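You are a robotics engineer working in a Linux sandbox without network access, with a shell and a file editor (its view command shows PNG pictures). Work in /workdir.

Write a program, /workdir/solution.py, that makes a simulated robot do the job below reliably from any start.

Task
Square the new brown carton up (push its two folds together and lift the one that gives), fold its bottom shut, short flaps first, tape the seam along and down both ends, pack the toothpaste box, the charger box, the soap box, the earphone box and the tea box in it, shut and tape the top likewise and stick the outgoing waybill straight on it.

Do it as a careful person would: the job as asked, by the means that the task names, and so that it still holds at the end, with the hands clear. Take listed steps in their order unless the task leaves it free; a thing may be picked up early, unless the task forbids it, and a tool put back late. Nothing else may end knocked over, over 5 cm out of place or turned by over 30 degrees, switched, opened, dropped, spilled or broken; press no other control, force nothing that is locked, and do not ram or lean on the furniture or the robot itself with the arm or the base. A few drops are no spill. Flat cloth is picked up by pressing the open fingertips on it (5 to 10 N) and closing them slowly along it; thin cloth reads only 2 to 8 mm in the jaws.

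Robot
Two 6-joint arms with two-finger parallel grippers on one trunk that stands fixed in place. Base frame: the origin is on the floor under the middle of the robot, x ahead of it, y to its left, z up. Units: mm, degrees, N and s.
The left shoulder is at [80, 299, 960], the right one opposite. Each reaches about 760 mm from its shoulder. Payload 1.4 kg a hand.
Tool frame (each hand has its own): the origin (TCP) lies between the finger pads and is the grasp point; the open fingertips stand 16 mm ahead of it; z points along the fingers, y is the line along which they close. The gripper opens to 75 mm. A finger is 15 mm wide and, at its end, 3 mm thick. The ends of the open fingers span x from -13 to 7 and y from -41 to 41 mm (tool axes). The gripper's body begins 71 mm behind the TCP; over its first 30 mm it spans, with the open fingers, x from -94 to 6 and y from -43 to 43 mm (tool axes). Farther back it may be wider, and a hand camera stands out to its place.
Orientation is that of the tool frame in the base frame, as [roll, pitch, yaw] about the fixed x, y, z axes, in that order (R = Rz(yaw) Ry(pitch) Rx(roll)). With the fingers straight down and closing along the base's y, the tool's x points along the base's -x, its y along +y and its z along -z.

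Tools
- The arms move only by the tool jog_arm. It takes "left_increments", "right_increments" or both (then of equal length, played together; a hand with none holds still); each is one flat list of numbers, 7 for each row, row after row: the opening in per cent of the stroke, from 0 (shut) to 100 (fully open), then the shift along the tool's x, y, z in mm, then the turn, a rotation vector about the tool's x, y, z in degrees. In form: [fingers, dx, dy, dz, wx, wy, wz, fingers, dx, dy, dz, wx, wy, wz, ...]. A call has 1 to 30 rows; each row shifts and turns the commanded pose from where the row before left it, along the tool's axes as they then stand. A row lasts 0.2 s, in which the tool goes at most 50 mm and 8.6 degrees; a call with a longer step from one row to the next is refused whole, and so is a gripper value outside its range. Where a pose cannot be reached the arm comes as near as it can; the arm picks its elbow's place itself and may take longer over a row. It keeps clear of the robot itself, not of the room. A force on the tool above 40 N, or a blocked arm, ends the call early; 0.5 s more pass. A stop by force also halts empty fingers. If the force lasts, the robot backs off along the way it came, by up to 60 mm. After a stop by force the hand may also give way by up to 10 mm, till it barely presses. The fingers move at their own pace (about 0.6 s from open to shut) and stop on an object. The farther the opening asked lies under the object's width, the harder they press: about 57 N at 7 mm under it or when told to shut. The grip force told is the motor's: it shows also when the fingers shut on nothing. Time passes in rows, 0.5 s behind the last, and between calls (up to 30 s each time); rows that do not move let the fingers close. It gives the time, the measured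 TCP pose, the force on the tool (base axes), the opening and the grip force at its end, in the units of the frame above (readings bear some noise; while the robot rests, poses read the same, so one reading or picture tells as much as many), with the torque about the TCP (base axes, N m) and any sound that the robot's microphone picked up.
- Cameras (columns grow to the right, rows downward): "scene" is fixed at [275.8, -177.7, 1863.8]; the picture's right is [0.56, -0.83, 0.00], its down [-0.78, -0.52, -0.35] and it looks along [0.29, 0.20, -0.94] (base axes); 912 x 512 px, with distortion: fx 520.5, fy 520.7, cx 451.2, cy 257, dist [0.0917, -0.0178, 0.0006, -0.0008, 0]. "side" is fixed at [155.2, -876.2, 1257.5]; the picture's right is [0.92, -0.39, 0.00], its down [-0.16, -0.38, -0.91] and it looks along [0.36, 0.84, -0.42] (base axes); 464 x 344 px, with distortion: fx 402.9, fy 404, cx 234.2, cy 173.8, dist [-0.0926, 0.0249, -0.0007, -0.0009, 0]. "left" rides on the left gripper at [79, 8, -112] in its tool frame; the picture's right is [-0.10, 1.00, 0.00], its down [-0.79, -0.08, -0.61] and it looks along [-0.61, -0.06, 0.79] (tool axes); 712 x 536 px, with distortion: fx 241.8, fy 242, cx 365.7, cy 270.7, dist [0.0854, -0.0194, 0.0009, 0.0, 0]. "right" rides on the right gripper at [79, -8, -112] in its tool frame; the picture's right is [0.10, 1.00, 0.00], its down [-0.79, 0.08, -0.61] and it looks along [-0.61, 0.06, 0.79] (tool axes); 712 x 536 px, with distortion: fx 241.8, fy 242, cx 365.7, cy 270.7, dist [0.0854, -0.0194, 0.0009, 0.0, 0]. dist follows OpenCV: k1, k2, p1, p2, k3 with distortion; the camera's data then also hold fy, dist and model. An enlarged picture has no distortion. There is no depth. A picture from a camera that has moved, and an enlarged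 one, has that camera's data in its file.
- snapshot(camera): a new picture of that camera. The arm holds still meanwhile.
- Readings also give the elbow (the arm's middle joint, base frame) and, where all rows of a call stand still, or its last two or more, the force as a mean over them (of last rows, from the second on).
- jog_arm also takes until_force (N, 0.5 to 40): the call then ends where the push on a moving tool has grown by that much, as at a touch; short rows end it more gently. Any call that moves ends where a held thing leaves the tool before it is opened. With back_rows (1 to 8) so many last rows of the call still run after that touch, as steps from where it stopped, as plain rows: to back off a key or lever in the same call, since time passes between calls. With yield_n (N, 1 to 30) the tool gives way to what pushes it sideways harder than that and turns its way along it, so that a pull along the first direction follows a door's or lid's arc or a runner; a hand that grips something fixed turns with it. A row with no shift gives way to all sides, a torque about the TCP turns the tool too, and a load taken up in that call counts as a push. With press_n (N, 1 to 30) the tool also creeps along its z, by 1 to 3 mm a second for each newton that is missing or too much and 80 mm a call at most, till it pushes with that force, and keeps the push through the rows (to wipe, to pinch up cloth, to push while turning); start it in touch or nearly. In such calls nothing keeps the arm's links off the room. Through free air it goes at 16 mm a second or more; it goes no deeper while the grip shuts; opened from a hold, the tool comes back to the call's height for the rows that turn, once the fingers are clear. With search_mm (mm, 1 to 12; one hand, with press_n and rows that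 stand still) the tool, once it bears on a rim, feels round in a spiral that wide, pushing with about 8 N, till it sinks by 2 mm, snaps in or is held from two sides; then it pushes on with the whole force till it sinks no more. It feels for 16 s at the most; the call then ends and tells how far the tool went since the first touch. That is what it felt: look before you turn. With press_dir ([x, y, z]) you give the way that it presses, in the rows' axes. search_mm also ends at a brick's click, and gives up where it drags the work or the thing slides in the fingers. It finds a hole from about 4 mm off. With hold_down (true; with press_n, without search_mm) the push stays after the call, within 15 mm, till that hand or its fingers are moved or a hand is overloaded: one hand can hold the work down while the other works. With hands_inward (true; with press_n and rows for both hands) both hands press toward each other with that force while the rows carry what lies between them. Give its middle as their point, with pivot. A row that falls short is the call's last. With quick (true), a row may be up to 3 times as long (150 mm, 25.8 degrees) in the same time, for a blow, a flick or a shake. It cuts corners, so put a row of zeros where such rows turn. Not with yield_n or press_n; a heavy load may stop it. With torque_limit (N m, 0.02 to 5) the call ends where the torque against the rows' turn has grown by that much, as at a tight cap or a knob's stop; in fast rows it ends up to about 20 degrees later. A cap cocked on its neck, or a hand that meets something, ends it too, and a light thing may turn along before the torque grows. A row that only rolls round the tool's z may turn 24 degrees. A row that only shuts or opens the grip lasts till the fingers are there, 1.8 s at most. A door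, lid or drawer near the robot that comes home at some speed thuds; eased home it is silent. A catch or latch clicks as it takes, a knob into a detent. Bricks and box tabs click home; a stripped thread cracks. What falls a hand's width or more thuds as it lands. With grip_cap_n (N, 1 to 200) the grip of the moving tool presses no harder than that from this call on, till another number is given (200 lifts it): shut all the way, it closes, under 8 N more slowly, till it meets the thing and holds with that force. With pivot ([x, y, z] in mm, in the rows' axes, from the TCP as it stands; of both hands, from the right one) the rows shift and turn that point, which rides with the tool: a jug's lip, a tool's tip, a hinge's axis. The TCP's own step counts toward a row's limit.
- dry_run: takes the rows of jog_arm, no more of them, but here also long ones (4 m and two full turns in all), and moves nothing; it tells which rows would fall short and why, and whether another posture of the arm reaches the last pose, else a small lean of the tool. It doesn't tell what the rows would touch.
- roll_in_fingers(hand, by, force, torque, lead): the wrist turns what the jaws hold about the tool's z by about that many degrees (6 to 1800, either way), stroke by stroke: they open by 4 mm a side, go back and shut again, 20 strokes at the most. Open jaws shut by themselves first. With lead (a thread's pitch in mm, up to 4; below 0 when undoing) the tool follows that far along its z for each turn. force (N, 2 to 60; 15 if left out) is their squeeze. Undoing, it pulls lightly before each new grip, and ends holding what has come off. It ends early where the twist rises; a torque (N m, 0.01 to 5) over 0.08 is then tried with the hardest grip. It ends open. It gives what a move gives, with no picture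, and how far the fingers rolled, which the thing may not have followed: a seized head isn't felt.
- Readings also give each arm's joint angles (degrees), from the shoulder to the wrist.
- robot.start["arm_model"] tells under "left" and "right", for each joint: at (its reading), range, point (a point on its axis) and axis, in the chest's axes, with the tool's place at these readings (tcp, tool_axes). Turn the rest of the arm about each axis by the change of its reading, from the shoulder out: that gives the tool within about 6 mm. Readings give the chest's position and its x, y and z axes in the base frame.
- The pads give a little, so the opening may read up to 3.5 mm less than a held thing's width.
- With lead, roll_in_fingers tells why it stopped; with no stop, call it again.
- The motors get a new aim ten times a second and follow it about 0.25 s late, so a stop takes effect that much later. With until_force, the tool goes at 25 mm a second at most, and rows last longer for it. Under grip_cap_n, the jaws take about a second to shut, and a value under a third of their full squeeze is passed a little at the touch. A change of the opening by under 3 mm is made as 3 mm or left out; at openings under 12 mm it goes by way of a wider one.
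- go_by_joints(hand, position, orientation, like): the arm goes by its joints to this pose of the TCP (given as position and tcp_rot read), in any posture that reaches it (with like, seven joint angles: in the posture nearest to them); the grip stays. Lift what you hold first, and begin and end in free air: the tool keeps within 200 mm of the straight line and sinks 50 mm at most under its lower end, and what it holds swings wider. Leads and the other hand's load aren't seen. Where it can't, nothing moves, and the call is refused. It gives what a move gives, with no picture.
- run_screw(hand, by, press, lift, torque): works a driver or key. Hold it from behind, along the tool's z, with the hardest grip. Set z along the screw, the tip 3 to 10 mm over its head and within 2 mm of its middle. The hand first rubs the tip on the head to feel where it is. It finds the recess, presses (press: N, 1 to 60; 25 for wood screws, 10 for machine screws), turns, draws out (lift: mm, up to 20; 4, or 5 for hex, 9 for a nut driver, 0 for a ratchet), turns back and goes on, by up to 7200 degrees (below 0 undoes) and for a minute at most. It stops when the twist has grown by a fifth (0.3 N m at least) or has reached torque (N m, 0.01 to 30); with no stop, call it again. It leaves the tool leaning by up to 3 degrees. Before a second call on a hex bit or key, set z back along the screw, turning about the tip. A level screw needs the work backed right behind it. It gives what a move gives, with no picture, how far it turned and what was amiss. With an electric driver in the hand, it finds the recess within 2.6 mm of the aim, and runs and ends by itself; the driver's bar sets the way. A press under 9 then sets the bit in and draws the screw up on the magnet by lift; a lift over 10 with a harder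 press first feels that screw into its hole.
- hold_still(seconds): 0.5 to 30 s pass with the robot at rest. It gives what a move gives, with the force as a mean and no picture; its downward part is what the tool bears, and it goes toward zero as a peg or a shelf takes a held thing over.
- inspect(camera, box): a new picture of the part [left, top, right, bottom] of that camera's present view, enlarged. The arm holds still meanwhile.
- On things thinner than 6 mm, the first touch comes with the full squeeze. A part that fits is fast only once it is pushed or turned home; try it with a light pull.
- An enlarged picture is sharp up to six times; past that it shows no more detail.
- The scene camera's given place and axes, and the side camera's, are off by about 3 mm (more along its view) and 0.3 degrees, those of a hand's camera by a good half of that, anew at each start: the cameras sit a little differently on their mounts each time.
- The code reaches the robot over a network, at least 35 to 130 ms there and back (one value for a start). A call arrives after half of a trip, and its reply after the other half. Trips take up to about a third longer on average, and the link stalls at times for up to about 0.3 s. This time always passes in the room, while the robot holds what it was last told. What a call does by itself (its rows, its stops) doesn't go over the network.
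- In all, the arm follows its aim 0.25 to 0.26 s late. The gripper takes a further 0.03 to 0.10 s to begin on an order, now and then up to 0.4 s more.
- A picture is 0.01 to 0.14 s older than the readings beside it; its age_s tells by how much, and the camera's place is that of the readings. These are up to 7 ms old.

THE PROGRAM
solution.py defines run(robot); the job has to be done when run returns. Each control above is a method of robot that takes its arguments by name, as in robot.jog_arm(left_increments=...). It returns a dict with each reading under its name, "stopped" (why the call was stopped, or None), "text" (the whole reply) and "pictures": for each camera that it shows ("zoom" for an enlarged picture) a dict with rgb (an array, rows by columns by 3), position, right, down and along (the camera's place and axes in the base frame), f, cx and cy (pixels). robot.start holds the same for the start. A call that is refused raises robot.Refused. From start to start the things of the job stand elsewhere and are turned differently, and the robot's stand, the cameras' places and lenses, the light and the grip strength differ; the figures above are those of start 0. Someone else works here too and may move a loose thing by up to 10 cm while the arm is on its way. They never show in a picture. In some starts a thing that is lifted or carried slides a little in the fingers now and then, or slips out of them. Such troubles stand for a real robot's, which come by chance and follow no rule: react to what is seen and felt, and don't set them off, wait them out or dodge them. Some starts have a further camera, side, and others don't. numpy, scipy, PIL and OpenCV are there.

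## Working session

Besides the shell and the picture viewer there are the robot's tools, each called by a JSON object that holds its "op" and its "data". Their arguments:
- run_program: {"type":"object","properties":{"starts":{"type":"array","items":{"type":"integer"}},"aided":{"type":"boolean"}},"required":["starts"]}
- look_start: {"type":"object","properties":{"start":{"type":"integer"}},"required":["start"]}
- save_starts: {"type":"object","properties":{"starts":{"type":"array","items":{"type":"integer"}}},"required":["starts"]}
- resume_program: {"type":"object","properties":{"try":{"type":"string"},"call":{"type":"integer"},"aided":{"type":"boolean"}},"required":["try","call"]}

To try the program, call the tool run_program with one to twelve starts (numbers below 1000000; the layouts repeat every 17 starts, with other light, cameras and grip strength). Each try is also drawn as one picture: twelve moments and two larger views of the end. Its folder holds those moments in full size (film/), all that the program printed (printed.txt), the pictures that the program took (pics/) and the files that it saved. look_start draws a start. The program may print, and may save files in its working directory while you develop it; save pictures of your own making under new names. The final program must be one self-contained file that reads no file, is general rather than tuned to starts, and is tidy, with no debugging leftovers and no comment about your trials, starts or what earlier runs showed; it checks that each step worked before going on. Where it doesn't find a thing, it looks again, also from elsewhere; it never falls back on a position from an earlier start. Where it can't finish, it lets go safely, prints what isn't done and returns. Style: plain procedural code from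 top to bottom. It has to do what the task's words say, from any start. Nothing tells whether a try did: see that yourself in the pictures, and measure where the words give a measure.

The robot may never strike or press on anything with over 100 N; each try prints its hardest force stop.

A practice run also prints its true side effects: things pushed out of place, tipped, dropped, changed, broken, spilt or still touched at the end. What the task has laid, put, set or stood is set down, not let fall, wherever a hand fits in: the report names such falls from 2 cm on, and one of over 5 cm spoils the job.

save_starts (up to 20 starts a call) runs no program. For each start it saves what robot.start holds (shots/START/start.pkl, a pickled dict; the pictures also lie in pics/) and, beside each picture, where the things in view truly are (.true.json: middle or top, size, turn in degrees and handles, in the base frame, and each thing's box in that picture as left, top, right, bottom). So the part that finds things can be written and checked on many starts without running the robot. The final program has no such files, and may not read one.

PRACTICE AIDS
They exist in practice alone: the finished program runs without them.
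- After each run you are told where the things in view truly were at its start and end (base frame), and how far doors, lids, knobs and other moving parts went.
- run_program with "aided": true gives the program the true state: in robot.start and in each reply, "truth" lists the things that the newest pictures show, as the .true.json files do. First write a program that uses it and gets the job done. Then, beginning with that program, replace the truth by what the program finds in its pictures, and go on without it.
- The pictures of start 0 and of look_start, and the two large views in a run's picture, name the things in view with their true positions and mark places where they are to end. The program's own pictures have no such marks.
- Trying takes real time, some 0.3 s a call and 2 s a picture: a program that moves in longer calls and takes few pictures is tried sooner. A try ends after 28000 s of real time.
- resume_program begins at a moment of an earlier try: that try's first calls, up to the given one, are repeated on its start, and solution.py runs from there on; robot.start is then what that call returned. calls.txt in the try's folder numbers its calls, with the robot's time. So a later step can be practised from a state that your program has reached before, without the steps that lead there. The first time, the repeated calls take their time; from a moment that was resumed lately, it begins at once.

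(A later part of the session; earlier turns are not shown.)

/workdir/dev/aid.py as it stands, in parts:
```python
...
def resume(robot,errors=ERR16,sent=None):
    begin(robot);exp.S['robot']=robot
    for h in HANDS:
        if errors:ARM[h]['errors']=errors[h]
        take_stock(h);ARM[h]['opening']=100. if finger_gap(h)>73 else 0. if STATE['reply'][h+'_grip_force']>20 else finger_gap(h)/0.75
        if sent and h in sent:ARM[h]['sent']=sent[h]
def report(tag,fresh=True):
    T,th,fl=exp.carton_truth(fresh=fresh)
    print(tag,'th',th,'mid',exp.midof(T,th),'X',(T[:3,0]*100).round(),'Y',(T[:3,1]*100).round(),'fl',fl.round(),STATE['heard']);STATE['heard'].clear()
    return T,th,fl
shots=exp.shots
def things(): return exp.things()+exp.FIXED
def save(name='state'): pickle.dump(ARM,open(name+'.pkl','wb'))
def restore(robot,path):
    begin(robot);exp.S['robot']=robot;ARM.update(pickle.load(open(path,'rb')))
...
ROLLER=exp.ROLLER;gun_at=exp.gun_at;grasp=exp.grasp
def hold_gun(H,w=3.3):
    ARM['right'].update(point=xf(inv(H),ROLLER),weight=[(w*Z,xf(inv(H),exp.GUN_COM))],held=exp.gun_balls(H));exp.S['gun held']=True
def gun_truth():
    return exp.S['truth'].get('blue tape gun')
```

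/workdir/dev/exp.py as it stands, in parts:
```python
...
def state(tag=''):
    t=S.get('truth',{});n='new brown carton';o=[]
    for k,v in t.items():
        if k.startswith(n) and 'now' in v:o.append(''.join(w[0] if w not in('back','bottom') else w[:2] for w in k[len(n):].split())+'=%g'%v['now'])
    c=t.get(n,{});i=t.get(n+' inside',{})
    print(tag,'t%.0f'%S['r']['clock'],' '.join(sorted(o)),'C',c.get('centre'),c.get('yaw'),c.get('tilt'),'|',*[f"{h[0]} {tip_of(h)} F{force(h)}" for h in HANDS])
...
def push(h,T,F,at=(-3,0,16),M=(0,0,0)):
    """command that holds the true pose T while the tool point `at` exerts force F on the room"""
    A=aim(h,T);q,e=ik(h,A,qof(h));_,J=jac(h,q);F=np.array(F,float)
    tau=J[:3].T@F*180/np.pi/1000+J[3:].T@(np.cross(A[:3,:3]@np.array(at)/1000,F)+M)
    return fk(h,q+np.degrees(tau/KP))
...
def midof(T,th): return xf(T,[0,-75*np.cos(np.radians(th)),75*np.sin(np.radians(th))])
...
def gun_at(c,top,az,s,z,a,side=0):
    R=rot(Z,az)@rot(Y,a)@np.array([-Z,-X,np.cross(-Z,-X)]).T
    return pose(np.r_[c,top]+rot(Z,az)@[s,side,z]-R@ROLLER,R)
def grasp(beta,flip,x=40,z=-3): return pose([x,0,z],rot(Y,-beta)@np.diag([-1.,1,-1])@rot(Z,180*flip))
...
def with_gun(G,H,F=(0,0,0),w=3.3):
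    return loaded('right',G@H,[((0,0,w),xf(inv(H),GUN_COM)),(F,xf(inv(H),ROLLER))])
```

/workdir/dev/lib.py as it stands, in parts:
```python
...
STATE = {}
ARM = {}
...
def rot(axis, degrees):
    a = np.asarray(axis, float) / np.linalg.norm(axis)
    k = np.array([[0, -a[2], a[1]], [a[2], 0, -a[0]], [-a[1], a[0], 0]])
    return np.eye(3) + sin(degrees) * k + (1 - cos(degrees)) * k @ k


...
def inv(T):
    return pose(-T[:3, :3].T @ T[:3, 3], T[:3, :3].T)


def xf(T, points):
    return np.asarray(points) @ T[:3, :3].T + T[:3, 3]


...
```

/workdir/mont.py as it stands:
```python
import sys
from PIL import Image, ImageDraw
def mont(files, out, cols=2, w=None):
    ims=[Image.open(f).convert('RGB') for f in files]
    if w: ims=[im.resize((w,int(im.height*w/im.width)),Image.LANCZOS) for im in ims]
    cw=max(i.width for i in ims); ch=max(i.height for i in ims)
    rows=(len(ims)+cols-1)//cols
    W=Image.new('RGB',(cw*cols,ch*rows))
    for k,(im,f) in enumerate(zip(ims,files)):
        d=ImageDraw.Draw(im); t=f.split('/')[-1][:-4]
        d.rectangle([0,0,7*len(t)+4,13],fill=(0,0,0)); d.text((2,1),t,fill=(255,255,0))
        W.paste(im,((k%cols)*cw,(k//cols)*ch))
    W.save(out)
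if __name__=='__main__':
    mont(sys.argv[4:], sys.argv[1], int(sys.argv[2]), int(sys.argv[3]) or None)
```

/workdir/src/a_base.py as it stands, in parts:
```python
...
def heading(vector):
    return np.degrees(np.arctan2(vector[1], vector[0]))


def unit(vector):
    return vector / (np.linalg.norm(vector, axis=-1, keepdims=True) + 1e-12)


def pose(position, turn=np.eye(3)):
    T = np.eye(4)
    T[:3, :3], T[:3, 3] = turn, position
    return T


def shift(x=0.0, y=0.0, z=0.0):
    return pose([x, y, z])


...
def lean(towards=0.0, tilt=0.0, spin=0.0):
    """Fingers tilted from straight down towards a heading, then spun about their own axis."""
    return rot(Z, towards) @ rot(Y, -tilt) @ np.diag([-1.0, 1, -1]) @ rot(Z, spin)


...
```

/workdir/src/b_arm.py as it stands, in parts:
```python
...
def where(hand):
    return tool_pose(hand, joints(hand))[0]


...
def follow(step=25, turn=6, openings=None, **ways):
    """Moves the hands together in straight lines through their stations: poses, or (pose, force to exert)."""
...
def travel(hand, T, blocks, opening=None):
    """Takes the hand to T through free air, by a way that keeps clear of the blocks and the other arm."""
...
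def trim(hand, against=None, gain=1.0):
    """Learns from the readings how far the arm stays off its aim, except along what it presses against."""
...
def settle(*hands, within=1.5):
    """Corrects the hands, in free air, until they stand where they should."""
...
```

```bash
cd /workdir; cat dev/exp.py dev/vis.py; cat runs/033_start16/solution.py; cat runs/032_start16/solution.py
```

```text
from plan import *
OFF={'left':np.array([0.02,0.13,0.12,-0.37,-0.12,-0.43]),'right':np.array([0.43,0.36,-0.42,0.25,0.94,-1.0])}
WR={'left':np.array([-2.,0.09,-0.53]),'right':np.array([0.32,0.8,0.])}
def err(h,q):
    T,J=jac(h,q);d=J@OFF[h];return d[:3],vr(d[3:]+J[3:,3:]@WR[h])
def true(h):
    d,R=err(h,qof(h));T=read(h);return pose(T[:3,3]+d,R@T[:3,:3])
def aim(h,T):
    q,e=ik(h,T,qof(h))
    if e>1: print('IK short',h,T[:3,3],round(e,1),q)
    d,R=err(h,q);return pose(T[:3,3]-d,R.T@T[:3,:3])
def go(v=40,w=8,grips=None,kw={},**ways):
    return move(v,w,grips,kw,**{h:[aim(h,T) for T in([W] if isinstance(W,np.ndarray) else W)] for h,W in ways.items()})
def tip(p,R,d=16.,x=-3,y=0): return pose(np.array(p,float)-R@[x,y,d],R)
def tip_of(h): return xf(true(h),[-3,0,16])
def resume(robot,cmd=None):
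    begin(robot)
    for h in HANDS:S['grip'][h]=100. if S['r'][h+'_finger_gap']>70 else 0.
def state(tag=''):
    t=S.get('truth',{});n='new brown carton';o=[]
    for k,v in t.items():
        if k.startswith(n) and 'now' in v:o.append(''.join(w[0] if w not in('back','bottom') else w[:2] for w in k[len(n):].split())+'=%g'%v['now'])
    c=t.get(n,{});i=t.get(n+' inside',{})
    print(tag,'t%.0f'%S['r']['clock'],' '.join(sorted(o)),'C',c.get('centre'),c.get('yaw'),c.get('tilt'),'|',*[f"{h[0]} {tip_of(h)} F{force(h)}" for h in HANDS])
def shots(name,P,r=200,cams=('side',)):
    for c in cams: zoom_at(c,P,r,name+'_'+c)
KP=np.array([80,80,80,10,10,10.])
def push(h,T,F,at=(-3,0,16),M=(0,0,0)):
    """command that holds the true pose T while the tool point `at` exerts force F on the room"""
    A=aim(h,T);q,e=ik(h,A,qof(h));_,J=jac(h,q);F=np.array(F,float)
    tau=J[:3].T@F*180/np.pi/1000+J[3:].T@(np.cross(A[:3,:3]@np.array(at)/1000,F)+M)
    return fk(h,q+np.degrees(tau/KP))
def brief(tag):
    t=S['truth'];g=lambda n:t.get('new brown carton '+n,{}).get('now');c=t.get('new brown carton',{})
    print(tag,'lw',g('left wall') or g('right wall'),c.get('centre'),c.get('yaw'),c.get('tilt'),*[f"{h[0]} {tip_of(h)} F{force(h)}" for h in HANDS])
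    return g('left wall') or g('right wall') or 0
ROLLER=np.array([230.,-34,0])
def gunpose(roller,dep,yaw=0):
    R=rot(Z,yaw)@rot(Y,dep)@rot(X,90)
    return pose(np.array(roller,float)-R@ROLLER,R)
def tr(name):
    return S['truth'].get(name)
def loaded(h,T,loads,q0=None):
    A=aim(h,T);q,e=ik(h,A,qof(h) if q0 is None else q0);_,J=jac(h,q);tau=np.zeros(6)
    for F,at in loads:
        F=np.array(F,float);tau+=J[:3].T@F*180/np.pi/1000+J[3:].T@np.cross(A[:3,:3]@np.array(at)/1000,F)
    return fk(h,q+np.degrees(tau/KP))
def felt(h):
    """joint torques the springs exert"""
    q,e=ik(h,S['cmd'][h],qof(h));return np.radians(q-qof(h))*KP
def gunpose2(roller,dep,yaw=0):
    R=rot(Z,yaw)@rot(Y,dep)@rot(X,-90)
    return pose(np.array(roller,float)-R@ROLLER,R)
PANELS=['','back wall','left wall','right wall']+[f'{s} {e} flap' for e in('bottom','top') for s in('front','back','left','right')]
def carton_truth(T0=None,fresh=True):
    if fresh:
        seen={}
        for c in ('scene','side'):
            try: snap(c);seen.update(S['truth'])
            except Exception as e: pass
        S['truth']=seen
    t=S['truth'];P=[t.get(('new brown carton '+n).strip()) for n in PANELS]
    fl=np.array([p['now'] if p else np.nan for p in P[4:]])
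    th=P[2]['now'] if P[2] else P[3]['now'] if P[3] else 180-P[1]['now'] if P[1] else S.get('theta',90.)
    C=carton_panels(th,np.nan_to_num(fl)).mean(1);k=[i for i,p in enumerate(P) if p]
    A=C[k];B=np.array([P[i]['centre'] for i in k])
    R=Rot.align_vectors(B-B.mean(0),A-A.mean(0))[0].as_matrix();T=pose(B.mean(0)-R@A.mean(0),R)
    S['theta']=th;S['carton']=T;S['flaps']=fl
    return T,th,fl
def report(tag,fresh=True):
    T,th,fl=carton_truth(fresh=fresh);mid=xf(T,[0,-75*np.cos(np.radians(th)),75*np.sin(np.radians(th))])
    print(tag,'th',th,'mid',mid,'X',(T[:3,0]*100).round(),'Y',(T[:3,1]*100).round(),'fl',fl.round(),*[f"{h[0]}F{force(h).round()}" for h in HANDS])
    return T,th,fl
def frame(z,y):
    z=np.array(z,float)/np.linalg.norm(z);y=np.array(y,float);y-=z*(y@z);y/=np.linalg.norm(y);return np.array([np.cross(y,z),y,z]).T
def pinch(T,th,h,beta,s=75,depth=20,end=-1):
    d=np.array([0,-np.cos(np.radians(th)),np.sin(np.radians(th))]);n=np.cross(d,X)
    p=np.array([end*(47+75-depth),SIDE[h]*110,0])+s*d+SIDE[h]*1.75*n
    return T@pose(p,frame(-end*np.cos(np.radians(beta))*X-np.sin(np.radians(beta))*d,n))
def gaps(): return [S['r'][h+'_finger_gap'] for h in HANDS],[S['r'][h+'_grip_force'] for h in HANDS]
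def side_grasp(h,half,gam,psi,flip,off=(0,0,0)):
    s=SIDE[h];z=np.array([0,-s*np.cos(np.radians(gam)),-np.sin(np.radians(gam))])
    return tip(np.array([0,s*half,0])+off,rot(Y,psi)@frame(z,flip*s*X))
def jmove(grips=None,rate=6,**goal):
    """joint-space move to poses (or joint vectors)"""
    qs={};q0={}
    for h,T in goal.items():
        q0[h]=ik(h,S['cmd'][h],qof(h))[0];qs[h]=T
    n=int(max(np.abs(qs[h]-q0[h]).max() for h in goal)/rate*1.6)+1
    return play({h:[fk(h,q0[h]+(qs[h]-q0[h])*(i+1)/n) for i in range(n)] for h in goal},grips)
def solve(h,T,seeds=None):
    seeds=seeds or [[0,30,100,a,j5,j6] for a in (-20,50) for j5 in (40,140) for j6 in(-80,80)]
    q,e=min((ik(h,T,s) for s in seeds),key=lambda r:r[1]-0.01*margin(r[0]))
    if e>1:print('solve short',h,e,q)
    return q
def flap_frame(k,th,phi,end=-1):
    """frame on a flap's mid-plane at the middle of its crease: x along the crease, y outward normal, z towards the free edge (carton frame). k: 0 front,1 back,2 left,3 right"""
    d=np.array([0,-np.cos(np.radians(th)),np.sin(np.radians(th))])*150
    a,b=np.array([0,110.,0]),np.array([0,-110.,0]);p,q,H=[(a,b,50.5),(b+d,a+d,50.5),(a+d,a,47),(b,b+d,47)][k]
    e=(q-p)/np.linalg.norm(q-p);n=np.cross(X,e);t=np.radians(phi);u=end*X*np.cos(t)-n*np.sin(t);m=n*np.cos(t)+end*X*np.sin(t)
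    return pose((p+q)/2+end*H*X+1.75*m,frame(u,m))
def flap_pinch(k,th,phi,alpha,flip,along=0,reach=55,end=-1):
    return flap_frame(k,th,phi,end)@pose([along,0,reach],rot(Y,alpha)@frame(-Z,flip*Y))
def qpath(h,Ts,q0=None):
    q=solve(h,Ts[0]) if q0 is None else q0;out=[]
    for T in Ts:
        q,e=ik(h,T,q);out.append((q,e))
    return np.array([o[0] for o in out]),np.array([o[1] for o in out])
def tipped(mid,yaw,a,lift=0,th=90):
    """carton pose: middle over mid, tipped by a (90 = bottom up), lowest corner `lift` over the table"""
    R=rot(Z,yaw)@rot(Y,a);P=carton_panels(th).reshape(-1,3);c=np.array([0,-75*np.cos(np.radians(th)),75*np.sin(np.radians(th))])
    z=750+lift-((P-c)@R.T)[:,2].min()
    return pose(np.array([mid[0],mid[1],z])-R@c,R)
def things():
    o=[box_of(B) for B in carton_panels(S['theta'],np.nan_to_num(S['flaps']))@S['carton'][:3,:3].T+S['carton'][:3,3]]
    o+=[block([378,442,767],-103,[145,40,34]),block([420,312,767],28,[75,52,34]),block([568,400,765],120,[80,52,30]),block([683,219,764],124,[72,50,28]),block([666,398,770],-55,[68,50,40])]
    o+=[block([540,-405,787],0,[130,130,76]),block([850,100,880],0,[60,420,260])]
    if not S.get('gun held'):o+=[block([534,-256,778],10,[320,130,56])]
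    return o
def travel(h,T,g=None,like=None,extra=None,room=25,v=45):
    A=aim_q(h,T,like);q0=ik(h,S['cmd'][h],qof(h))[0]
    way=route(h,q0,A,things(),max(S['r'][h+'_finger_gap'],0.75*(g or 0)),extra,room)
    return play({h:along(h,way,v)},None if g is None else {h:g})
def aim_q(h,T,like=None):
    q=solve(h,T,None if like is None else [like]);d,R=err(h,q)
    return ik(h,pose(T[:3,3]-d,R.T@T[:3,:3]),q)[0]
def park(h,g=None): travel(h,pose([200,300*SIDE[h],1010],down()),g)
def best(h,options,boxes=(),gap=40,other=None,show=True):
    """options: list of (label, [poses]); picks by joint margin and clearance"""
    res=[]
    for lab,Ts in options:
        Q,E=qpath(h,Ts,ik(h,Ts[0],[0,20,90,40,90,0])[0])
        if E.max()>1:continue
        res.append((min(min(margin(q) for q in Q),clearance(h,Q,list(boxes)+FIXED,gap,None,other).min()),lab,Ts,Q))
    res.sort(key=lambda r:-r[0])
    if show:print(h,[(round(r[0]),r[1]) for r in res[:4]])
    return res[0][1:]
def lean(az,tilt,spin=0):
    """fingers tilted from straight down towards azimuth az; spin about the fingers"""
    return down(az,tilt)@rot(Z,spin)
def midof(T,th): return xf(T,[0,-75*np.cos(np.radians(th)),75*np.sin(np.radians(th))])
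def panel_boxes(T,th,fl,skip=()): return [box_of(xf(T,B)) for k,B in enumerate(carton_panels(th,np.nan_to_num(fl))) if k not in skip]
def on_face(F,R,r,s=0,press=0):
    """closed fingertips of orientation R resting on the outer face of the flap frame F"""
    n=F[:3,1];C=np.array([[x,y,16] for x in(-10.5,4.5) for y in(-3,3)])@R.T
    return pose(xf(F,[s,1.75-press,r])-R@[-3,0,16]-n*((C-R@[-3,0,16])@n).min(),R)
def gun_at(c,top,az,s,z,a,side=0):
    R=rot(Z,az)@rot(Y,a)@np.array([-Z,-X,np.cross(-Z,-X)]).T
    return pose(np.r_[c,top]+rot(Z,az)@[s,side,z]-R@ROLLER,R)
def grasp(beta,flip,x=40,z=-3): return pose([x,0,z],rot(Y,-beta)@np.diag([-1.,1,-1])@rot(Z,180*flip))
GUN_COM=np.array([115,10,-5.])
GUN_BALLS=np.array([(x,0,0,18) for x in(-50,-20,10,50)]+[(124.5+30*np.cos(a),27.4+30*np.sin(a),0,32) for a in np.arange(6)*1.047]+[(x,-25,z,16) for x in(170,200,228) for z in(-14,14)])
def gun_balls(H): return np.c_[xf(inv(H),GUN_BALLS[:,:3]),GUN_BALLS[:,3]]
def with_gun(G,H,F=(0,0,0),w=3.3):
    return loaded('right',G@H,[((0,0,w),xf(inv(H),GUN_COM)),(F,xf(inv(H),ROLLER))])
from base import *
import cv2
from scipy.optimize import least_squares
from scipy.ndimage import map_coordinates
TABLE=750.
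LEN,WID,BOARD,FLAP=220.,150.,3.5,75.
HALF={'long':50.5,'short':47.}
CUBE=np.array([[i,j,k] for i in(0,1) for j in(0,1) for k in(0,1)],float)
CUBE_EDGES=[(a,b) for a in range(8) for b in range(a+1,8) if bin(a^b).count('1')==1]
def xf(T,P): return np.asarray(P)@T[:3,:3].T+T[:3,3]
def slab(lo,hi): return np.array(lo)+CUBE*(np.array(hi)-np.array(lo))
def carton_panels(theta=90.,flaps=np.zeros(8)):
    """carton frame: x towards the top, y towards the left wall, z from the front wall to the back wall; origin in the middle of the front wall's inner face.
    flaps: bottom front,back,left,right, top front,back,left,right"""
    d=np.array([0,-np.cos(np.radians(theta)),np.sin(np.radians(theta))])*WID
    a,b=np.array([0,LEN/2,0]),np.array([0,-LEN/2,0]);walls=[(a,b,'long'),(b+d,a+d,'long'),(a+d,a,'short'),(b,b+d,'short')];out=[];fl=[[],[]]
    for k,(p,q,kind) in enumerate(walls):
        L=np.linalg.norm(q-p);e=(q-p)/L;n=np.cross(X,e);H=HALF[kind]
        out.append(p+slab([-H,0,0],[H,L,BOARD])@np.array([X,e,n]))
        for end,s in enumerate((-1,1)):
            t=np.radians(flaps[4*end+k]);u=s*X*np.cos(t)-n*np.sin(t);m=n*np.cos(t)+s*X*np.sin(t)
            fl[end].append(p+s*H*X+slab([0,2.5,0],[FLAP+0.5,L-2.5,BOARD])@np.array([u,e,m]))
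    return np.array(out+fl[0]+fl[1])
def cam_pose(c): return pose(c['position'],np.array([c['right'],c['down'],c['along']]).T)
def with_pose(c,T):
    d=dict(c);d['position']=T[:3,3];d['right'],d['down'],d['along']=T[:3,:3].T;return d
def depth(c,P): return (P-c['position'])@c['along']
def in_view(c,P,m=2):
    q=(P-c['position'])@np.array([c['right'],c['down'],c['along']]).T;H,W=c['rgb'].shape[:2]
    u=proj(c,P)
    return (q[:,2]>20)&(np.hypot(q[:,0],q[:,1])<1.75*q[:,2])&(u[:,0]>m)&(u[:,1]>m)&(u[:,0]<W-1-m)&(u[:,1]<H-1-m)
def outline(c,pieces,step=6.):
    """points (piece, corner a, corner b, t) on the outline of the union of boxes, with their outward normals in the picture"""
    ids=[]
    for k,B in enumerate(pieces):
        for a,b in CUBE_EDGES:
            n=int(np.linalg.norm(B[b]-B[a])/step)
            ids+=[(k,a,b,(i+0.5)/n) for i in range(n)]
    ids=np.array(ids);k,a,b=ids[:,:3].astype(int).T;t=ids[:,3:]
    P=pieces[k,a]*(1-t)+pieces[k,b]*t;E=pieces[k,b]-pieces[k,a];E/=np.linalg.norm(E,axis=1)[:,None]
    ray=P-c['position'];N=np.cross(ray,E);N/=np.linalg.norm(N,axis=1)[:,None]+1e-9
    hit=lambda Q:hits(c['position'],Q-c['position'],pieces).any(0)
    p,m=hit(P+0.3*N),hit(P-0.3*N);N[p]*=-1
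    ok=(p!=m)&in_view(c,P);ok[ok]=~hits(c['position'],(P+3*N-c['position'])[ok],pieces).any(0)
    P,N,E=P[ok],N[ok],E[ok];u=proj(c,P);e=proj(c,P+E)-u;n=np.c_[e[:,1],-e[:,0]];n/=np.linalg.norm(n,axis=1)[:,None]+1e-9
    n*=np.sign(((proj(c,P+N)-u)*n).sum(1))[:,None]
    return (k[ok],a[ok],b[ok],t[ok]),u,n
def hits(o,rays,pieces):
    A=np.linalg.inv(np.stack([pieces[:,4]-pieces[:,0],pieces[:,2]-pieces[:,0],pieces[:,1]-pieces[:,0]],1))
    oo=np.einsum('ki,kij->kj',o-pieces[:,0],A)[:,None];d=rays@A;d[np.abs(d)<1e-12]=1e-12
    t0,t1=-oo/d,(1-oo)/d
    return np.minimum(t0,t1).max(2)<np.maximum(t0,t1).min(2)
def points_of(pieces,ids):
    k,a,b,t=ids;return pieces[k,a]*(1-t)+pieces[k,b]*t
def profiles(im,u,n,r):
    s=np.arange(-r,r+0.25,0.5);g=(u[:,None]+n[:,None]*s[None,:,None]).astype('f4')
    return s,cv2.remap(im,g[...,0],g[...,1],cv2.INTER_LINEAR,borderMode=cv2.BORDER_REPLICATE)
def redness(rgb): return (rgb[...,0]-rgb[...,1])/(rgb[...,0]+rgb[...,1]+12)
def smooth(c):
    if 'soft' not in c: c['soft']=cv2.GaussianBlur(c['rgb'].astype('f4'),(0,0),0.8)
    return c['soft']
def card_edges(c,u,n,r):
    """along each normal, where brown card gives way to green table"""
    s,p=profiles(smooth(c),u,n,r+3);red=redness(p);f=p[...,0]-p[...,1];k=6
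    step=red[:,:-2*k]-red[:,2*k:];good=(red[:,:-2*k]>0.06)&(red[:,2*k:]<-0.025)
    g=(red[:,k-2:-k-2]-red[:,k+2:len(s)-k+2])*good
    s=s[k:-k];i=np.argmax(g*(1-0.4*np.abs(s)/r),1);j=np.arange(len(u));ok=(g[j,i]>0.02)&(i>0)&(i<len(s)-1)
    i=np.clip(i,1,len(s)-2);a,b,d=g[j,i-1],g[j,i],g[j,i+1]
    return s[i]+np.clip(0.25*(a-d)/np.minimum(a-2*b+d,-1e-6),-0.25,0.25),ok
def draw(c,name,pts=(),pieces=None,scale=1):
    im=cv2.resize(c['rgb'],None,fx=scale,fy=scale,interpolation=cv2.INTER_CUBIC)
    if pieces is not None:
        for B in pieces:
            for a,b in CUBE_EDGES:
                P=np.linspace(B[a],B[b],8)
                if in_view(c,P,-300).all():cv2.polylines(im,[(((proj(c,P)+0.5)*scale-0.5)*16).astype('i4')],False,(0,255,255),1,cv2.LINE_AA,4)
    for P,col in pts:
        for p in P: cv2.circle(im,tuple((((p+0.5)*scale-0.5)*16).astype(int)),20,col,-1,cv2.LINE_AA,4)
    Image.fromarray(im).save(name)
import sys; sys.path.insert(0,'/workdir/dev')
from exp import *
def run(robot):
    resume(robot)
    T,th,fl=report('free');m=midof(T,th)[:2];az=np.degrees(np.arctan2(T[1,1],T[0,1]))
    park('left',0)
    G0=pose([444.3,-288.5,778],rot(Z,10));H=grasp(40,0);up=pose([0,0,70])
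    travel('right',up@G0@H,70);go(v=15,right=G0@H);grip('right',0,4);print(gaps())
    G1=pose([378,-340,778],rot(Z,80))
    move(v=15,w=5,right=[with_gun(up@G0,H),with_gun(up@pose([390,-300,778],rot(Z,45)),H),with_gun(up@G1,H)])
    move(v=8,right=[with_gun(pose([0,0,10])@G1,H),with_gun(G1,H,w=0)]);grip('right',70,3);go(right=up@G1@H)
    S['gun held']=True;H=grasp(20,1,42)
    travel('right',pose([0,0,90])@G1@H,70);shots('g',[400,-250,780],220,('scene',))
    go(v=15,right=G1@H);grip('right',0,4);print(gaps(),qof('right'))
    move(v=15,right=with_gun(pose([0,0,130])@G1,H))
    A=with_gun(gun_at(m,929,az,-170,-45,0),H);q1=solve('right',A);q0=ik('right',S['cmd']['right'],qof('right'))[0];print(q0,q1)
    play({'right':along('right',route('right',q0,q1,things(),22,gun_balls(H)),30,5)})
    shots('a',[475,0,950],260,('side','scene'));report('gun')
    R=lean(az+180,40);p=np.r_[m,929]+rot(Z,az)@[45,0,0]
    travel('left',tip(p+[0,0,60],R),65)
    move(v=8,left=push('left',tip(p,R),[0,0,-15]),grips={'left':55});report('held')
    shots('b',[475,0,950],260,('side','scene'))
import sys; sys.path.insert(0,'/workdir/dev')
from exp import *
def run(robot):
    resume(robot)
    T,th,fl=report('free');m=midof(T,th)[:2]
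    park('right',0)
    C=lambda t,lift:tipped(m*(1-t)+np.array([475,80])*t,45*t,90,lift,th)@flap_pinch(0,th,0,30,-1,0)
    travel('left',C(0,0)@pose([0,0,-55]),45);go(v=15,left=C(0,0));grip('left',0,4)
    go(v=15,w=5,left=[C(0,35),C(.5,35),C(1,35)]);go(v=6,left=C(1,2));grip('left',45,3);go(v=20,left=C(1,2)@pose([0,0,-55]))
    T,th,fl=report('turned');K={'left':1,'right':0};R={'left':lean(285,50,0),'right':lean(60,50,0)}
    def at(p,F=0,r=55):
        o={}
        for h in HANDS:
            W=T@flap_frame(K[h],th,p);o[h]=push(h,on_face(W,R[h],r),-F*W[:3,1])
        return o
    for h in HANDS:travel(h,on_face(T@flap_frame(K[h],th,-20),R[h],55),0)
    def sweep(a,b,F):
        way=[at(p,F) for p in np.linspace(a,b,4)[1:]]
        move(v=10,**{h:[w[h] for w in way] for h in HANDS});report('p%d F%d'%(b,F))
    sweep(-20,0,0);sweep(0,20,4);sweep(20,50,8);shots('a',[475,80,900],220,('side','scene'));sweep(50,90,10);sweep(90,90,14)
    shots('b',[475,80,900],220,('side','scene'))
    note(robot.hold_still(seconds=10));report('held');sweep(90,60,3);sweep(60,15,0)
```

```bash
cd /workdir; cat runs/036_start16/printed.txt; ls runs/036_start16 runs/036_start16/film; tail -30 runs/036_start16/calls.txt; cat shots/16/pics/*scene*.true.json | head -c 5000
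```

```text
free th 87.4 mid [464.6  72.1 875.2] X [  -0.    0. -100.] Y [-70.  72.   0.] fl [90. 90. 90. 90. nan nan  0. nan] []
-145 -50 [-138.2   10.9  -60.7] [   3.    3. -100.] [ -0. 100.   3.] [ 0.2 -0.1 -0.7 -0.9  0.6 -0.3] []
settled [-147.4   -1.1  -48.4] [  -0.   -1. -100.] [  1. 100.  -1.] [ 0.4 -0.1 -1.2 -1.8  1.1 -0.3] []
 th 87.4 mid [464.6  72.3 875.2] X [  -0.    0. -100.] Y [-69.  72.   0.] fl [90. 90. 90. 90. nan nan  0. nan] []
   true-model [ 1.9 -7.5 -3.9] 91
-127 -50 [-124.    -1.   -47.5] [   1.   -1. -100.] [  0. 100.  -0.] [ 0.6 -0.2 -0.9 -1.8  1.5 -0.8] []
-127 -50 [-121.5   -1.5  -48. ] [   1.   -1. -100.] [ -0. 100.  -1.] [ 1.  -0.5 -0.4 -1.9  2.1 -1.3] []
-127 -40 [-120.9    2.3  -45.2] [   1.    1. -100.] [  1. 100.   1.] [ 1.  -0.6 -0.7 -1.8  1.7 -1.6] []
-127 -25 [-120.8    5.1  -26.4] [   0.    2. -100.] [  1. 100.   2.] [ 1.  -0.7 -0.2 -3.1  1.2 -1.6] ['heard: rip']
-127 -12 [-121.     0.9  -12.7] [   0.    0. -100.] [  0. 100.   0.] [ 1.  -0.7 -0.2 -3.2  1.1 -1.6] []
-127 -2 [-121.2    0.7    0.6] [  -0.   -0. -100.] [  0. 100.  -0.] [ 1.  -0.4 -0.2 -3.4  1.  -1.7] ['heard: rip']
 th 87.4 mid [465.   72.7 875.2] X [  -0.    0. -100.] Y [-70.  72.   0.] fl [90. 90. 90. 90. nan nan  0. nan] []
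   true-model [-4.3 -5.5 -3.8] 91
-124 6 [-122.1    1.9    0.6] [  -1.    1. -100.] [ -0. 100.   1.] [ 0.9 -0.4 -0.6 -3.4  0.7 -1.1] []
-119 11 [-122.2    7.9   -4.7] [  -5.    4. -100.] [ -0. 100.   4.] [ 1.3 -1.8  1.2 -5.8  0.8  0.4] []
-110 13 [-120.6   12.9  -12.4] [-10.   6. -99.] [  3. 100.   5.] [ 1.6 -2.8  3.6 -7.  -1.   2. ] []
-95 12 [-118.3   33.   -36.2] [-11.  12. -99.] [ 6. 99. 11.] [ 1.9 -3.5  7.  -7.  -4.6  4.4] ['heard: rip']
-75 12 [-112.8   51.   -53.1] [-21.  16. -96.] [ 6. 99. 15.] [ 2.8 -3.3  7.  -7.  -7.   7. ] []
-55 12 [-105.8   56.7  -52.5] [-27.  17. -95.] [14. 98. 14.] [ 4.6 -2.7  7.  -7.  -7.   7. ] ['heard: snap']
cut short: stopped in row 5 (right hand): the arm was blocked; the commanded pose is now the measured one
-35 12 [-118.4  101.2  -57.7] [-41.  31. -86.] [23. 95. 24.] [0. 0. 0. 0. 0. 0.] []
 th 87.4 mid [456.9  72.  875.1] X [  -0.    0. -100.] Y [-61.  79.   0.] fl [84. 86. 90. 90. nan nan  0. nan] []
   true-model [-4.5 -6.2 -5. ] 79
runs/036_start16:
a_scene.png
a_side.png
b_scene.png
b_side.png
calls.txt
film
film.png
pics
printed.txt
solution.py
state.pkl

runs/036_start16/film:
00_385s.png
01_385s.png
02_385s.png
03_390s.png
04_390s.png
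05_396s.png
06_396s.png
07_396s.png
08_396s.png
09_405s.png
10_405s.png
11_406s.png
305 385.5 s snapshot
306 387.2 s jog_arm
307 388.0 s jog_arm
308 388.8 s jog_arm
309 389.5 s jog_arm
310 389.6 s snapshot
311 389.6 s snapshot
312 390.8 s jog_arm
313 391.7 s jog_arm
314 392.6 s jog_arm
315 393.6 s jog_arm
316 394.6 s jog_arm
317 395.6 s jog_arm
318 395.6 s snapshot
319 395.7 s snapshot
320 395.7 s snapshot
321 395.8 s inspect
322 395.9 s snapshot
323 396.0 s inspect
324 397.4 s jog_arm
325 398.3 s jog_arm
326 399.3 s jog_arm
327 400.2 s jog_arm
328 401.8 s jog_arm
329 403.4 s jog_arm
330 405.4 s jog_arm
331 405.5 s snapshot
332 405.5 s snapshot
333 405.6 s inspect
334 405.7 s inspect
{"time_s": 0.0, "things": [{"name": "new brown carton", "centre": [500.0, 110.0, 752.0], "size": [220.0, 101.0, 4.0], "yaw": -90.0, "tilt": 0, "foot_top_z": [750.0, 753.0]}, {"name": "toothpaste box", "centre": [378.0, 442.0, 767.0], "size": [145.0, 40.0, 34.0], "yaw": -103.0, "tilt": 0, "foot_top_z": [750.0, 784.0], "box": [296, 401, 380, 457]}, {"name": "new brown carton inside", "top": [455.0, 110.0, 828.0], "size": [208.0, 138.0], "yaw": -90.0}, {"name": "charger box", "centre": [420.0, 312.0, 767.0], "size": [75.0, 52.0, 34.0], "yaw": 28.0, "tilt": 0, "foot_top_z": [750.0, 784.0], "box": [358, 346, 392, 379]}, {"name": "soap box", "centre": [568.0, 400.0, 765.0], "size": [80.0, 52.0, 30.0], "yaw": 120.0, "tilt": 0, "foot_top_z": [750.0, 780.0], "box": [279, 309, 325, 358]}, {"name": "earphone box", "centre": [683.0, 219.0, 764.0], "size": [72.0, 50.0, 28.0], "yaw": 124.0, "tilt": 0, "foot_top_z": [750.0, 778.0], "box": [328, 216, 364, 258]}, {"name": "tea box", "centre": [666.0, 398.0, 770.0], "size": [68.0, 50.0, 40.0], "yaw": -55.0, "tilt": 0, "foot_top_z": [750.0, 790.0], "box": [255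, 273, 297, 315]}, {"name": "outgoing waybill", "centre": [490.0, -405.0, 825.0], "size": [60.0, 94.0, 0.0], "yaw": -90.0, "tilt": 0, "foot_top_z": [824.0, 826.0], "box": [615, 99, 669, 149]}, {"name": "new brown carton back bottom flap", "centre": [411.0, -40.0, 761.0], "handles": [[381.0, -76.0, 761.0]], "moves": "turns", "axis": [0.0, -1.0, 0.0], "pivot": [449.0, -40.0, 761.0], "now": 0.0, "shut_open": [90.0, 0.0], "box": [472, 221, 570, 310]}, {"name": "new brown carton left bottom flap", "centre": [415.0, 145.0, 758.0], "handles": [[385.0, 121.0, 759.0]], "moves": "turns", "axis": [0.0, -1.0, 0.03], "pivot": [453.0, 145.0, 758.0], "now": 0.0, "shut_open": [90.0, 0.0], "box": [421, 281, 491, 339]}, {"name": "new brown carton right bottom flap", "centre": [415.0, -75.0, 754.0], "handles": [[385.0, -51.0, 754.0]], "moves": "turns", "axis": [0.0, 1.0, -0.03], "pivot": [453.0, -75.0, 754.0], "now": -0.0, "shut_open": [90.0, 0.0]}, {"name": "new brown carton front bottom flap", "centre": [411.0, 110.0, 752.0], "handles": [[381.0, 146.0, 752.0]], "moves": "turns", "axis": [0.0, 1.0, 0.0], "pivot": [449.0, 110.0, 752.0], "now": 0.0, "shut_open": [90.0, 0.0], "box": [454, 281, 516, 341]}, {"name": "new brown carton left wall", "centre": [500.0, 145.0, 758.0], "moves": "turns", "axis": [-1.0, 0.0, 0.0], "pivot": [500.0, 70.0, 759.0], "now": 2.0, "shut_open": [90.0, 0.0], "box": [384, 245, 469, 317]}, {"name": "new brown carton back wall", "centre": [500.0, -40.0, 761.0], "moves": "turns", "axis": [-1.0, 0.0, 0.0], "pivot": [500.0, -150.0, 759.0], "now": 178.0, "shut_open": [90.0, 0.0], "box": [441, 184, 553, 282]}, {"name": "new brown carton right wall", "centre": [500.0, -75.0, 754.0], "moves": "turns", "axis": [-1.0, 0.0, 0.0], "pivot": [500.0, 0.0, 753.0], "now": 2.0, "shut_open":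 [90.0, 0.0]}, {"name": "door lever", "centre": [189.0, 572.0, 1021.0], "handles": [[158.0, 494.0, 1022.0]], "moves": "turns", "axis": [0.0, -1.0, 0.0], "pivot": [228.0, 552.0, 1020.0], "now": -0.0, "shut_open": [0.0, 40.0]}]}
```

View /workdir/runs/036_start16/a_side.png

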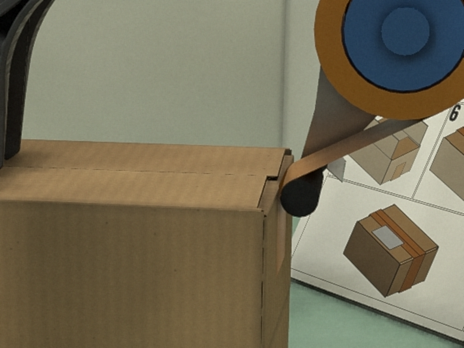

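View /workdir/start0/pics/000_scene.png

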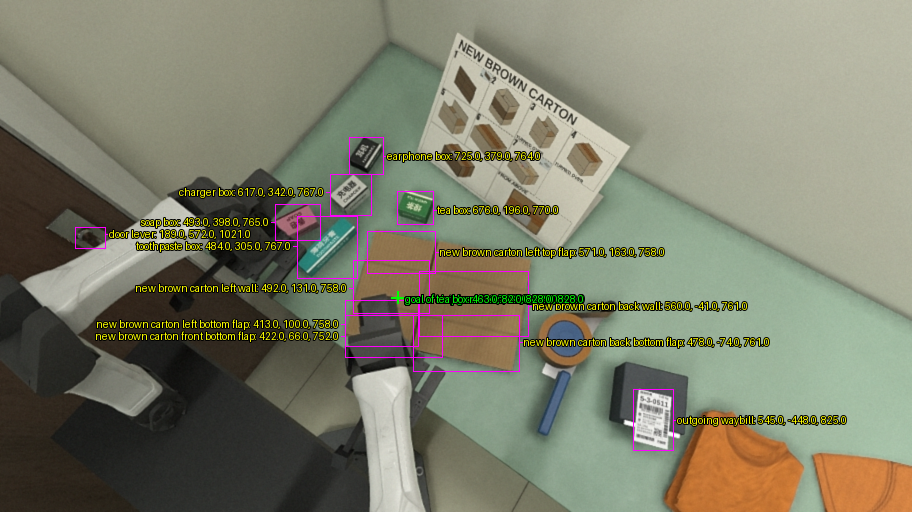

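```bash
cd /workdir; cat > solution.py <<'E'
import sys; sys.path.insert(0,'/workdir/dev')
from aid import *
def run(robot):
    resume(robot);exp.S['r']=STATE['reply']
    T,th,fl=report('free');m=exp.midof(T,th)[:2];az=heading(T[:3,1]);D=rot(Z,az);O=np.r_[m,929]
    H=grasp(20,1,42);hold_gun(H)
    R=lean(az+180,40);p=O+D@[45,0,0]
    ARM['left'].update(sent=exp.push('left',exp.tip(p,R),[0,0,-15]),opening=55,force=np.array([0,0,-15.]))
    ARM['right']['sent']=exp.with_gun(gun_at(m,929,az,-170,-45,0),H)
    def roller(): return D.T@(xf(where('right')@inv(H),ROLLER)-O)
    def show(tag):
        G=where('right')@inv(H);print(tag,roller(),(D.T@G[:3,0]*100).round(),ARM['right']['trim'],STATE['heard']);STATE['heard'].clear()
    def check():
        report('');g=gun_truth();G=where('right')@inv(H)
        if g:print('   true-model',D.T@(g['centre']-xf(G,[93.9,16.4,0])),g['tilt'])
    def step(s,z,a,n=None,F=0,gain=0.8):
        n=None if n is None else D@unit(np.array([n[0],0,n[1]],float))
        follow(8,3,right=(gun_at(m,929,az,s,z,a,5)@H,np.zeros(3) if n is None else F*n));trim('right',n,gain);show('%d %d'%(s,z))
    step(-145,-50,0);settle('right');show('settled')
    step(-123,-50,0,(1,0),3);step(-123,-50,0,(1,0),5);w=roller()[0]
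    for z in(-30,-10):step(w,z,0,(1,0),5)
    for z in(2,8,14,20,26):
        step(w,z,0,(1,0),4,0.5)
        if roller()[0]>w+7:break
    shots('a',[520,10,930],110,('side',))
    step(w+20,z,0,None,0,0)
    step(w+22,14,2,(0,-1),4,0.5);step(w+26,14,2,(0,-1),8,0.5);top=roller()[2]
    if abs(top-14)<8 and roller()[0]>w+10:
        for s in(-75,-55,-35):step(s,top,(s+115)/5,(0,-1),8)
    check();shots('b',[520,10,930],110,('side','scene'));save()
E
```

```text
(no output)
```

{"op": "resume_program", "data": {"try": "033_start16", "call": 303, "aided": true}}

```text
start 16: the program ran to its end; ended at 404 s after 25 calls; force stops 0; side effects: send carton back bottom is still touched; send carton front bottom is still touched; send gun is still touched; picture: runs/037_start16/film.png
truly, at the start (base frame, mm): new brown carton middle [500.0, 110.0, 752.0], turned -90.0 degrees; toothpaste box middle [378.0, 442.0, 767.0], turned -103.0 degrees; new brown carton inside top [455.0, 110.0, 828.0], turned -90.0 degrees; charger box middle [420.0, 312.0, 767.0], turned 28.0 degrees; soap box middle [568.0, 400.0, 765.0], turned 120.0 degrees; earphone box middle [683.0, 219.0, 764.0], turned 124.0 degrees; tea box middle [666.0, 398.0, 770.0], turned -55.0 degrees; outgoing waybill middle [490.0, -405.0, 825.0], turned -90.0 degrees; new brown carton back bottom flap middle [411.0, -40.0, 761.0], turned to 0.0 degrees (shut 90.0, open 0.0); new brown carton left bottom flap middle [415.0, 145.0, 758.0], turned to 0.0 degrees (shut 90.0, open 0.0); new brown carton right bottom flap middle [415.0, -75.0, 754.0], turned to -0.0 degrees (shut 90.0, open 0.0); new brown carton front bottom flap middle [411.0, 110.0, 752.0], turned to 0.0 degrees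 (shut 90.0, open 0.0); new brown carton left wall middle [500.0, 145.0, 758.0], turned to 2.0 degrees (shut 90.0, open 0.0); new brown carton back wall middle [500.0, -40.0, 761.0], turned to 178.0 degrees (shut 90.0, open 0.0); new brown carton right wall middle [500.0, -75.0, 754.0], turned to 2.0 degrees (shut 90.0, open 0.0); door lever middle [189.0, 572.0, 1021.0], turned to -0.0 degrees (shut 0.0, open 40.0)
truly, at the end (base frame, mm): new brown carton middle [408.0, 22.0, 876.0], turned -46.0 degrees; toothpaste box middle [378.0, 442.0, 767.0], turned -103.0 degrees; new brown carton inside top [463.0, 75.0, 921.0], turned -46.0 degrees; charger box middle [420.0, 312.0, 767.0], turned 28.0 degrees; soap box middle [568.0, 400.0, 765.0], turned 120.0 degrees; earphone box middle [683.0, 219.0, 764.0], turned 124.0 degrees; tea box middle [666.0, 398.0, 770.0], turned -55.0 degrees; outgoing waybill middle [490.0, -405.0, 825.0], turned -90.0 degrees; new brown carton left bottom flap middle [413.0, 125.0, 923.0], turned to 90.2 degrees (shut 90.0, open 0.0); new brown carton front bottom flap middle [435.0, 48.0, 927.0], turned to 90.3 degrees (shut 90.0, open 0.0); new brown carton left wall middle [388.0, 153.0, 876.0], turned to 87.4 degrees (shut 90.0, open 0.0); blue tape gun middle [496.0, 37.0, 1090.0], turned -43.0 degrees; new brown carton back bottom flap middle [495.0, 97.0, 927.0], turned to 90.3 degrees (shut 90.0, open 0.0); new brown carton back wall middle [523.0, 124.0, 876.0], turned to 92.6 degrees (shut 90.0, open 0.0); new brown carton right bottom flap middle [518.0, 21.0, 923.0], turned to 90.0 degrees (shut 90.0, open 0.0); new brown carton left top flap middle [388.0, 153.0, 791.0], turned to 0.0 degrees (shut 90.0, open 0.0)
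truly, parts that move: new brown carton back bottom flap turns from 90 (shut) to 0 (open) degrees: 0 at the start, 0 to 90.3 on the way, 90.3 at the end; new brown carton left bottom flap turns from 90 (shut) to 0 (open) degrees: 0 at the start, 0 to 90.2 on the way, 90.2 at the end; new brown carton right bottom flap turns from 90 (shut) to 0 (open) degrees: -0 at the start, -0 to 90 on the way, 90 at the end; new brown carton front bottom flap turns from 90 (shut) to 0 (open) degrees: 0 at the start, 0 to 90.3 on the way, 90.3 at the end; new brown carton left wall turns from 90 (shut) to 0 (open) degrees: 2 at the start, 2 to 87.4 on the way, 87.4 at the end; new brown carton back wall turns from 90 (shut) to 0 (open) degrees: 178 at the start, 92.6 to 178 on the way, 92.6 at the end; new brown carton right wall turns from 90 (shut) to 0 (open) degrees: 2 at the start, 2 to 2 on the way, 2 at the end; door lever turns from 0 (shut) to 40 (open) degrees: -0 at the start, -0 to -0 on the way, -0 at the end
free th 87.4 mid [464.6  72.1 875.2] X [  -0.    0. -100.] Y [-70.  72.   0.] fl [90. 90. 90. 90. nan nan  0. nan] []
-145 -50 [-139.2   15.8  -60.8] [   2.    3. -100.] [ 0.2 -0.3 -0.5 -1.1  0.7 -0.1] []
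settled [-147.5    2.4  -46.4] [  -1.   -1. -100.] [ 0.3  0.3 -0.7 -1.8  0.8 -0.2] []
-123 -50 [-123.1    6.5  -53.8] [   2.    0. -100.] [ 0.6  0.  -1.  -1.6  1.1 -0.9] []
-123 -50 [-120.3    6.7  -54. ] [   2.    1. -100.] [ 0.9 -0.3 -1.  -1.6  1.1 -1.5] []
-120 -30 [-120.2    8.2  -34.2] [  -0.    2. -100.] [ 0.7 -0.5 -0.9 -2.2  0.6 -1.2] ['heard: rip']
-120 -10 [-120.2    5.9  -12.2] [  -1.    1. -100.] [ 0.4 -0.4 -1.1 -2.4 -0.1 -0.9] []
-120 2 [-120.9    3.5    6.4] [  -1.   -1. -100.] [ 0.2 -0.2 -1.  -2.4 -0.5 -0.8] ['heard: rip']
-120 8 [-81.8   2.2  20.7] [   7.   -2. -100.] [ 2.1 -1.7  1.6 -3.4  4.  -1.5] ['heard: rip']
-100 8 [-96.8  -5.7  22.1] [  -3.   -5. -100.] [ 2.1 -1.7  1.6 -3.4  4.  -1.5] []
-98 14 [-97.8  -0.3  19.9] [  -8.   -2. -100.] [ 1.1 -0.7 -0.2 -1.7  2.5 -0.9] []
-94 14 [-98.2   3.5  17.7] [  -8.   -1. -100.] [ 0.6 -0.  -1.4 -0.7  1.3 -0.2] []
-75 17 [-86.7   6.4  18. ] [-17.   1. -99.] [ 0.6  0.1 -1.6 -0.6 -0.1  0.8] []
-55 17 [-56.6  10.4  18.4] [-21.   1. -98.] [ 0.7  0.5 -1.8 -1.2  0.   1.1] ['heard: rip']
-35 17 [-32.9   9.2  18. ] [-27.   1. -96.] [ 0.7  0.9 -1.9 -1.7  0.   0.8] ['heard: rip']
 th 87.4 mid [465.4  72.8 875.2] X [  -0.    0. -100.] Y [-70.  72.   0.] fl [90. 90. 90. 90. nan nan  0. nan] []
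   true-model [-2.1 -6.4 -1.6] 91
```

```bash
cd /workdir; python3 mont.py view/m.png 3 1400 runs/037_start16/a_side.png runs/037_start16/b_side.png runs/037_start16/b_scene.png; tail -3 runs/037_start16/calls.txt
```

```text
326 403.5 s inspect
327 403.7 s snapshot
328 403.8 s inspect
```

View /workdir/view/m.png

```text
read_image /workdir/view/m.png failed: ret.returncode=1, ret.stderr=b'convert: the picture is 4200x1050 pixels; each side may be at most 4096\n'
```

```bash
cd /workdir; cat mont.py; python3 mont.py view/m.png 3 464 runs/037_start16/a_side.png runs/037_start16/b_side.png runs/037_start16/b_scene.png
```

```text
import sys
from PIL import Image, ImageDraw
def mont(files, out, cols=2, w=None):
    ims=[Image.open(f).convert('RGB') for f in files]
    if w: ims=[im.resize((w,int(im.height*w/im.width)),Image.LANCZOS) for im in ims]
    cw=max(i.width for i in ims); ch=max(i.height for i in ims)
    rows=(len(ims)+cols-1)//cols
    W=Image.new('RGB',(cw*cols,ch*rows))
    for k,(im,f) in enumerate(zip(ims,files)):
        d=ImageDraw.Draw(im); t=f.split('/')[-1][:-4]
        d.rectangle([0,0,7*len(t)+4,13],fill=(0,0,0)); d.text((2,1),t,fill=(255,255,0))
        W.paste(im,((k%cols)*cw,(k//cols)*ch))
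    W.save(out)
if __name__=='__main__':
    mont(sys.argv[4:], sys.argv[1], int(sys.argv[2]), int(sys.argv[3]) or None)
```

View /workdir/view/m.png

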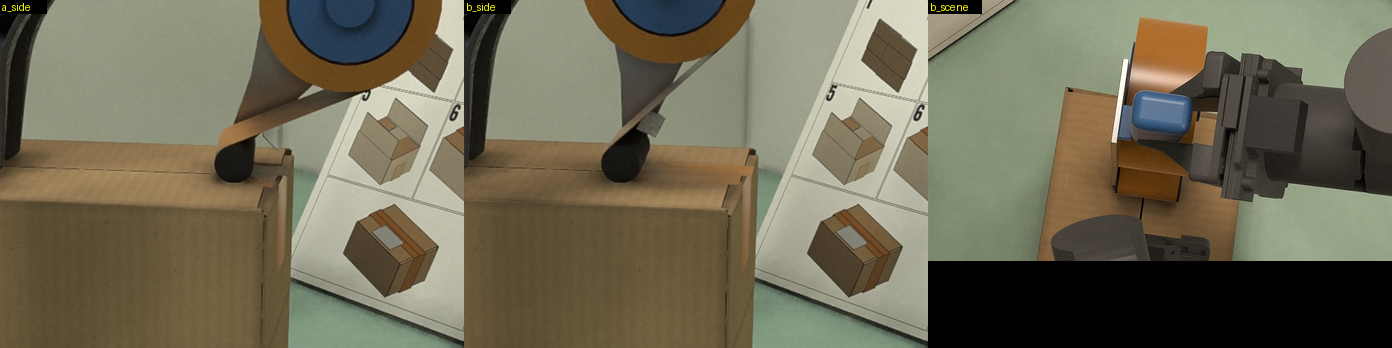

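```bash
cd /workdir; cat > solution.py <<'E'
import sys; sys.path.insert(0,'/workdir/dev')
from aid import *
def run(robot):
    restore(robot,'/workdir/runs/037_start16/state.pkl');exp.S['r']=STATE['reply']
    T,th,fl=report('free');m=exp.midof(T,th)[:2];az=heading(T[:3,1]);D=rot(Z,az);O=np.r_[m,929]
    H=grasp(20,1,42);hold_gun(H)
    def roller(): return D.T@(xf(where('right')@inv(H),ROLLER)-O)
    def show(tag):
        G=where('right')@inv(H);print(tag,roller(),(D.T@G[:3,0]*100).round(),ARM['right']['trim'],STATE['heard']);STATE['heard'].clear()
    def check():
        report('');g=gun_truth();G=where('right')@inv(H)
        if g:print('   true-model',D.T@(g['centre']-xf(G,[93.9,16.4,0])),g['tilt'])
    def step(s,z,a,n=None,F=0,gain=0.8):
        n=None if n is None else D@unit(np.array([n[0],0,n[1]],float))
        follow(8,3,right=(gun_at(m,929,az,s,z,a,5)@H,np.zeros(3) if n is None else F*n));trim('right',n,gain);show('%d %d'%(s,z))
    L=ARM['left']['aim'];follow(10,left=[L,shift(0,0,70)@L]);report('left off')
    travel('left',pose([150,450,1010],lean(60)),things())
    top=roller()[2]
    for s in(-5,25,55,85):step(s,top,(s+115)/4.5,(0,-1),8)
    check()
    for s in(100,110,118,126,134,142):
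        step(s,top,48,(0,-1),4,0.5)
        if roller()[2]<top-7:break
    check();shots('a',[400,140,930],130,('side',))
    s=roller()[0]
    for z in(-15,-30,-45,-55):step(s-3+z/10,z,50,None,0,0.6)
    check();shots('b',[400,140,900],130,('side',));save()
E
```

```text
(no output)
```

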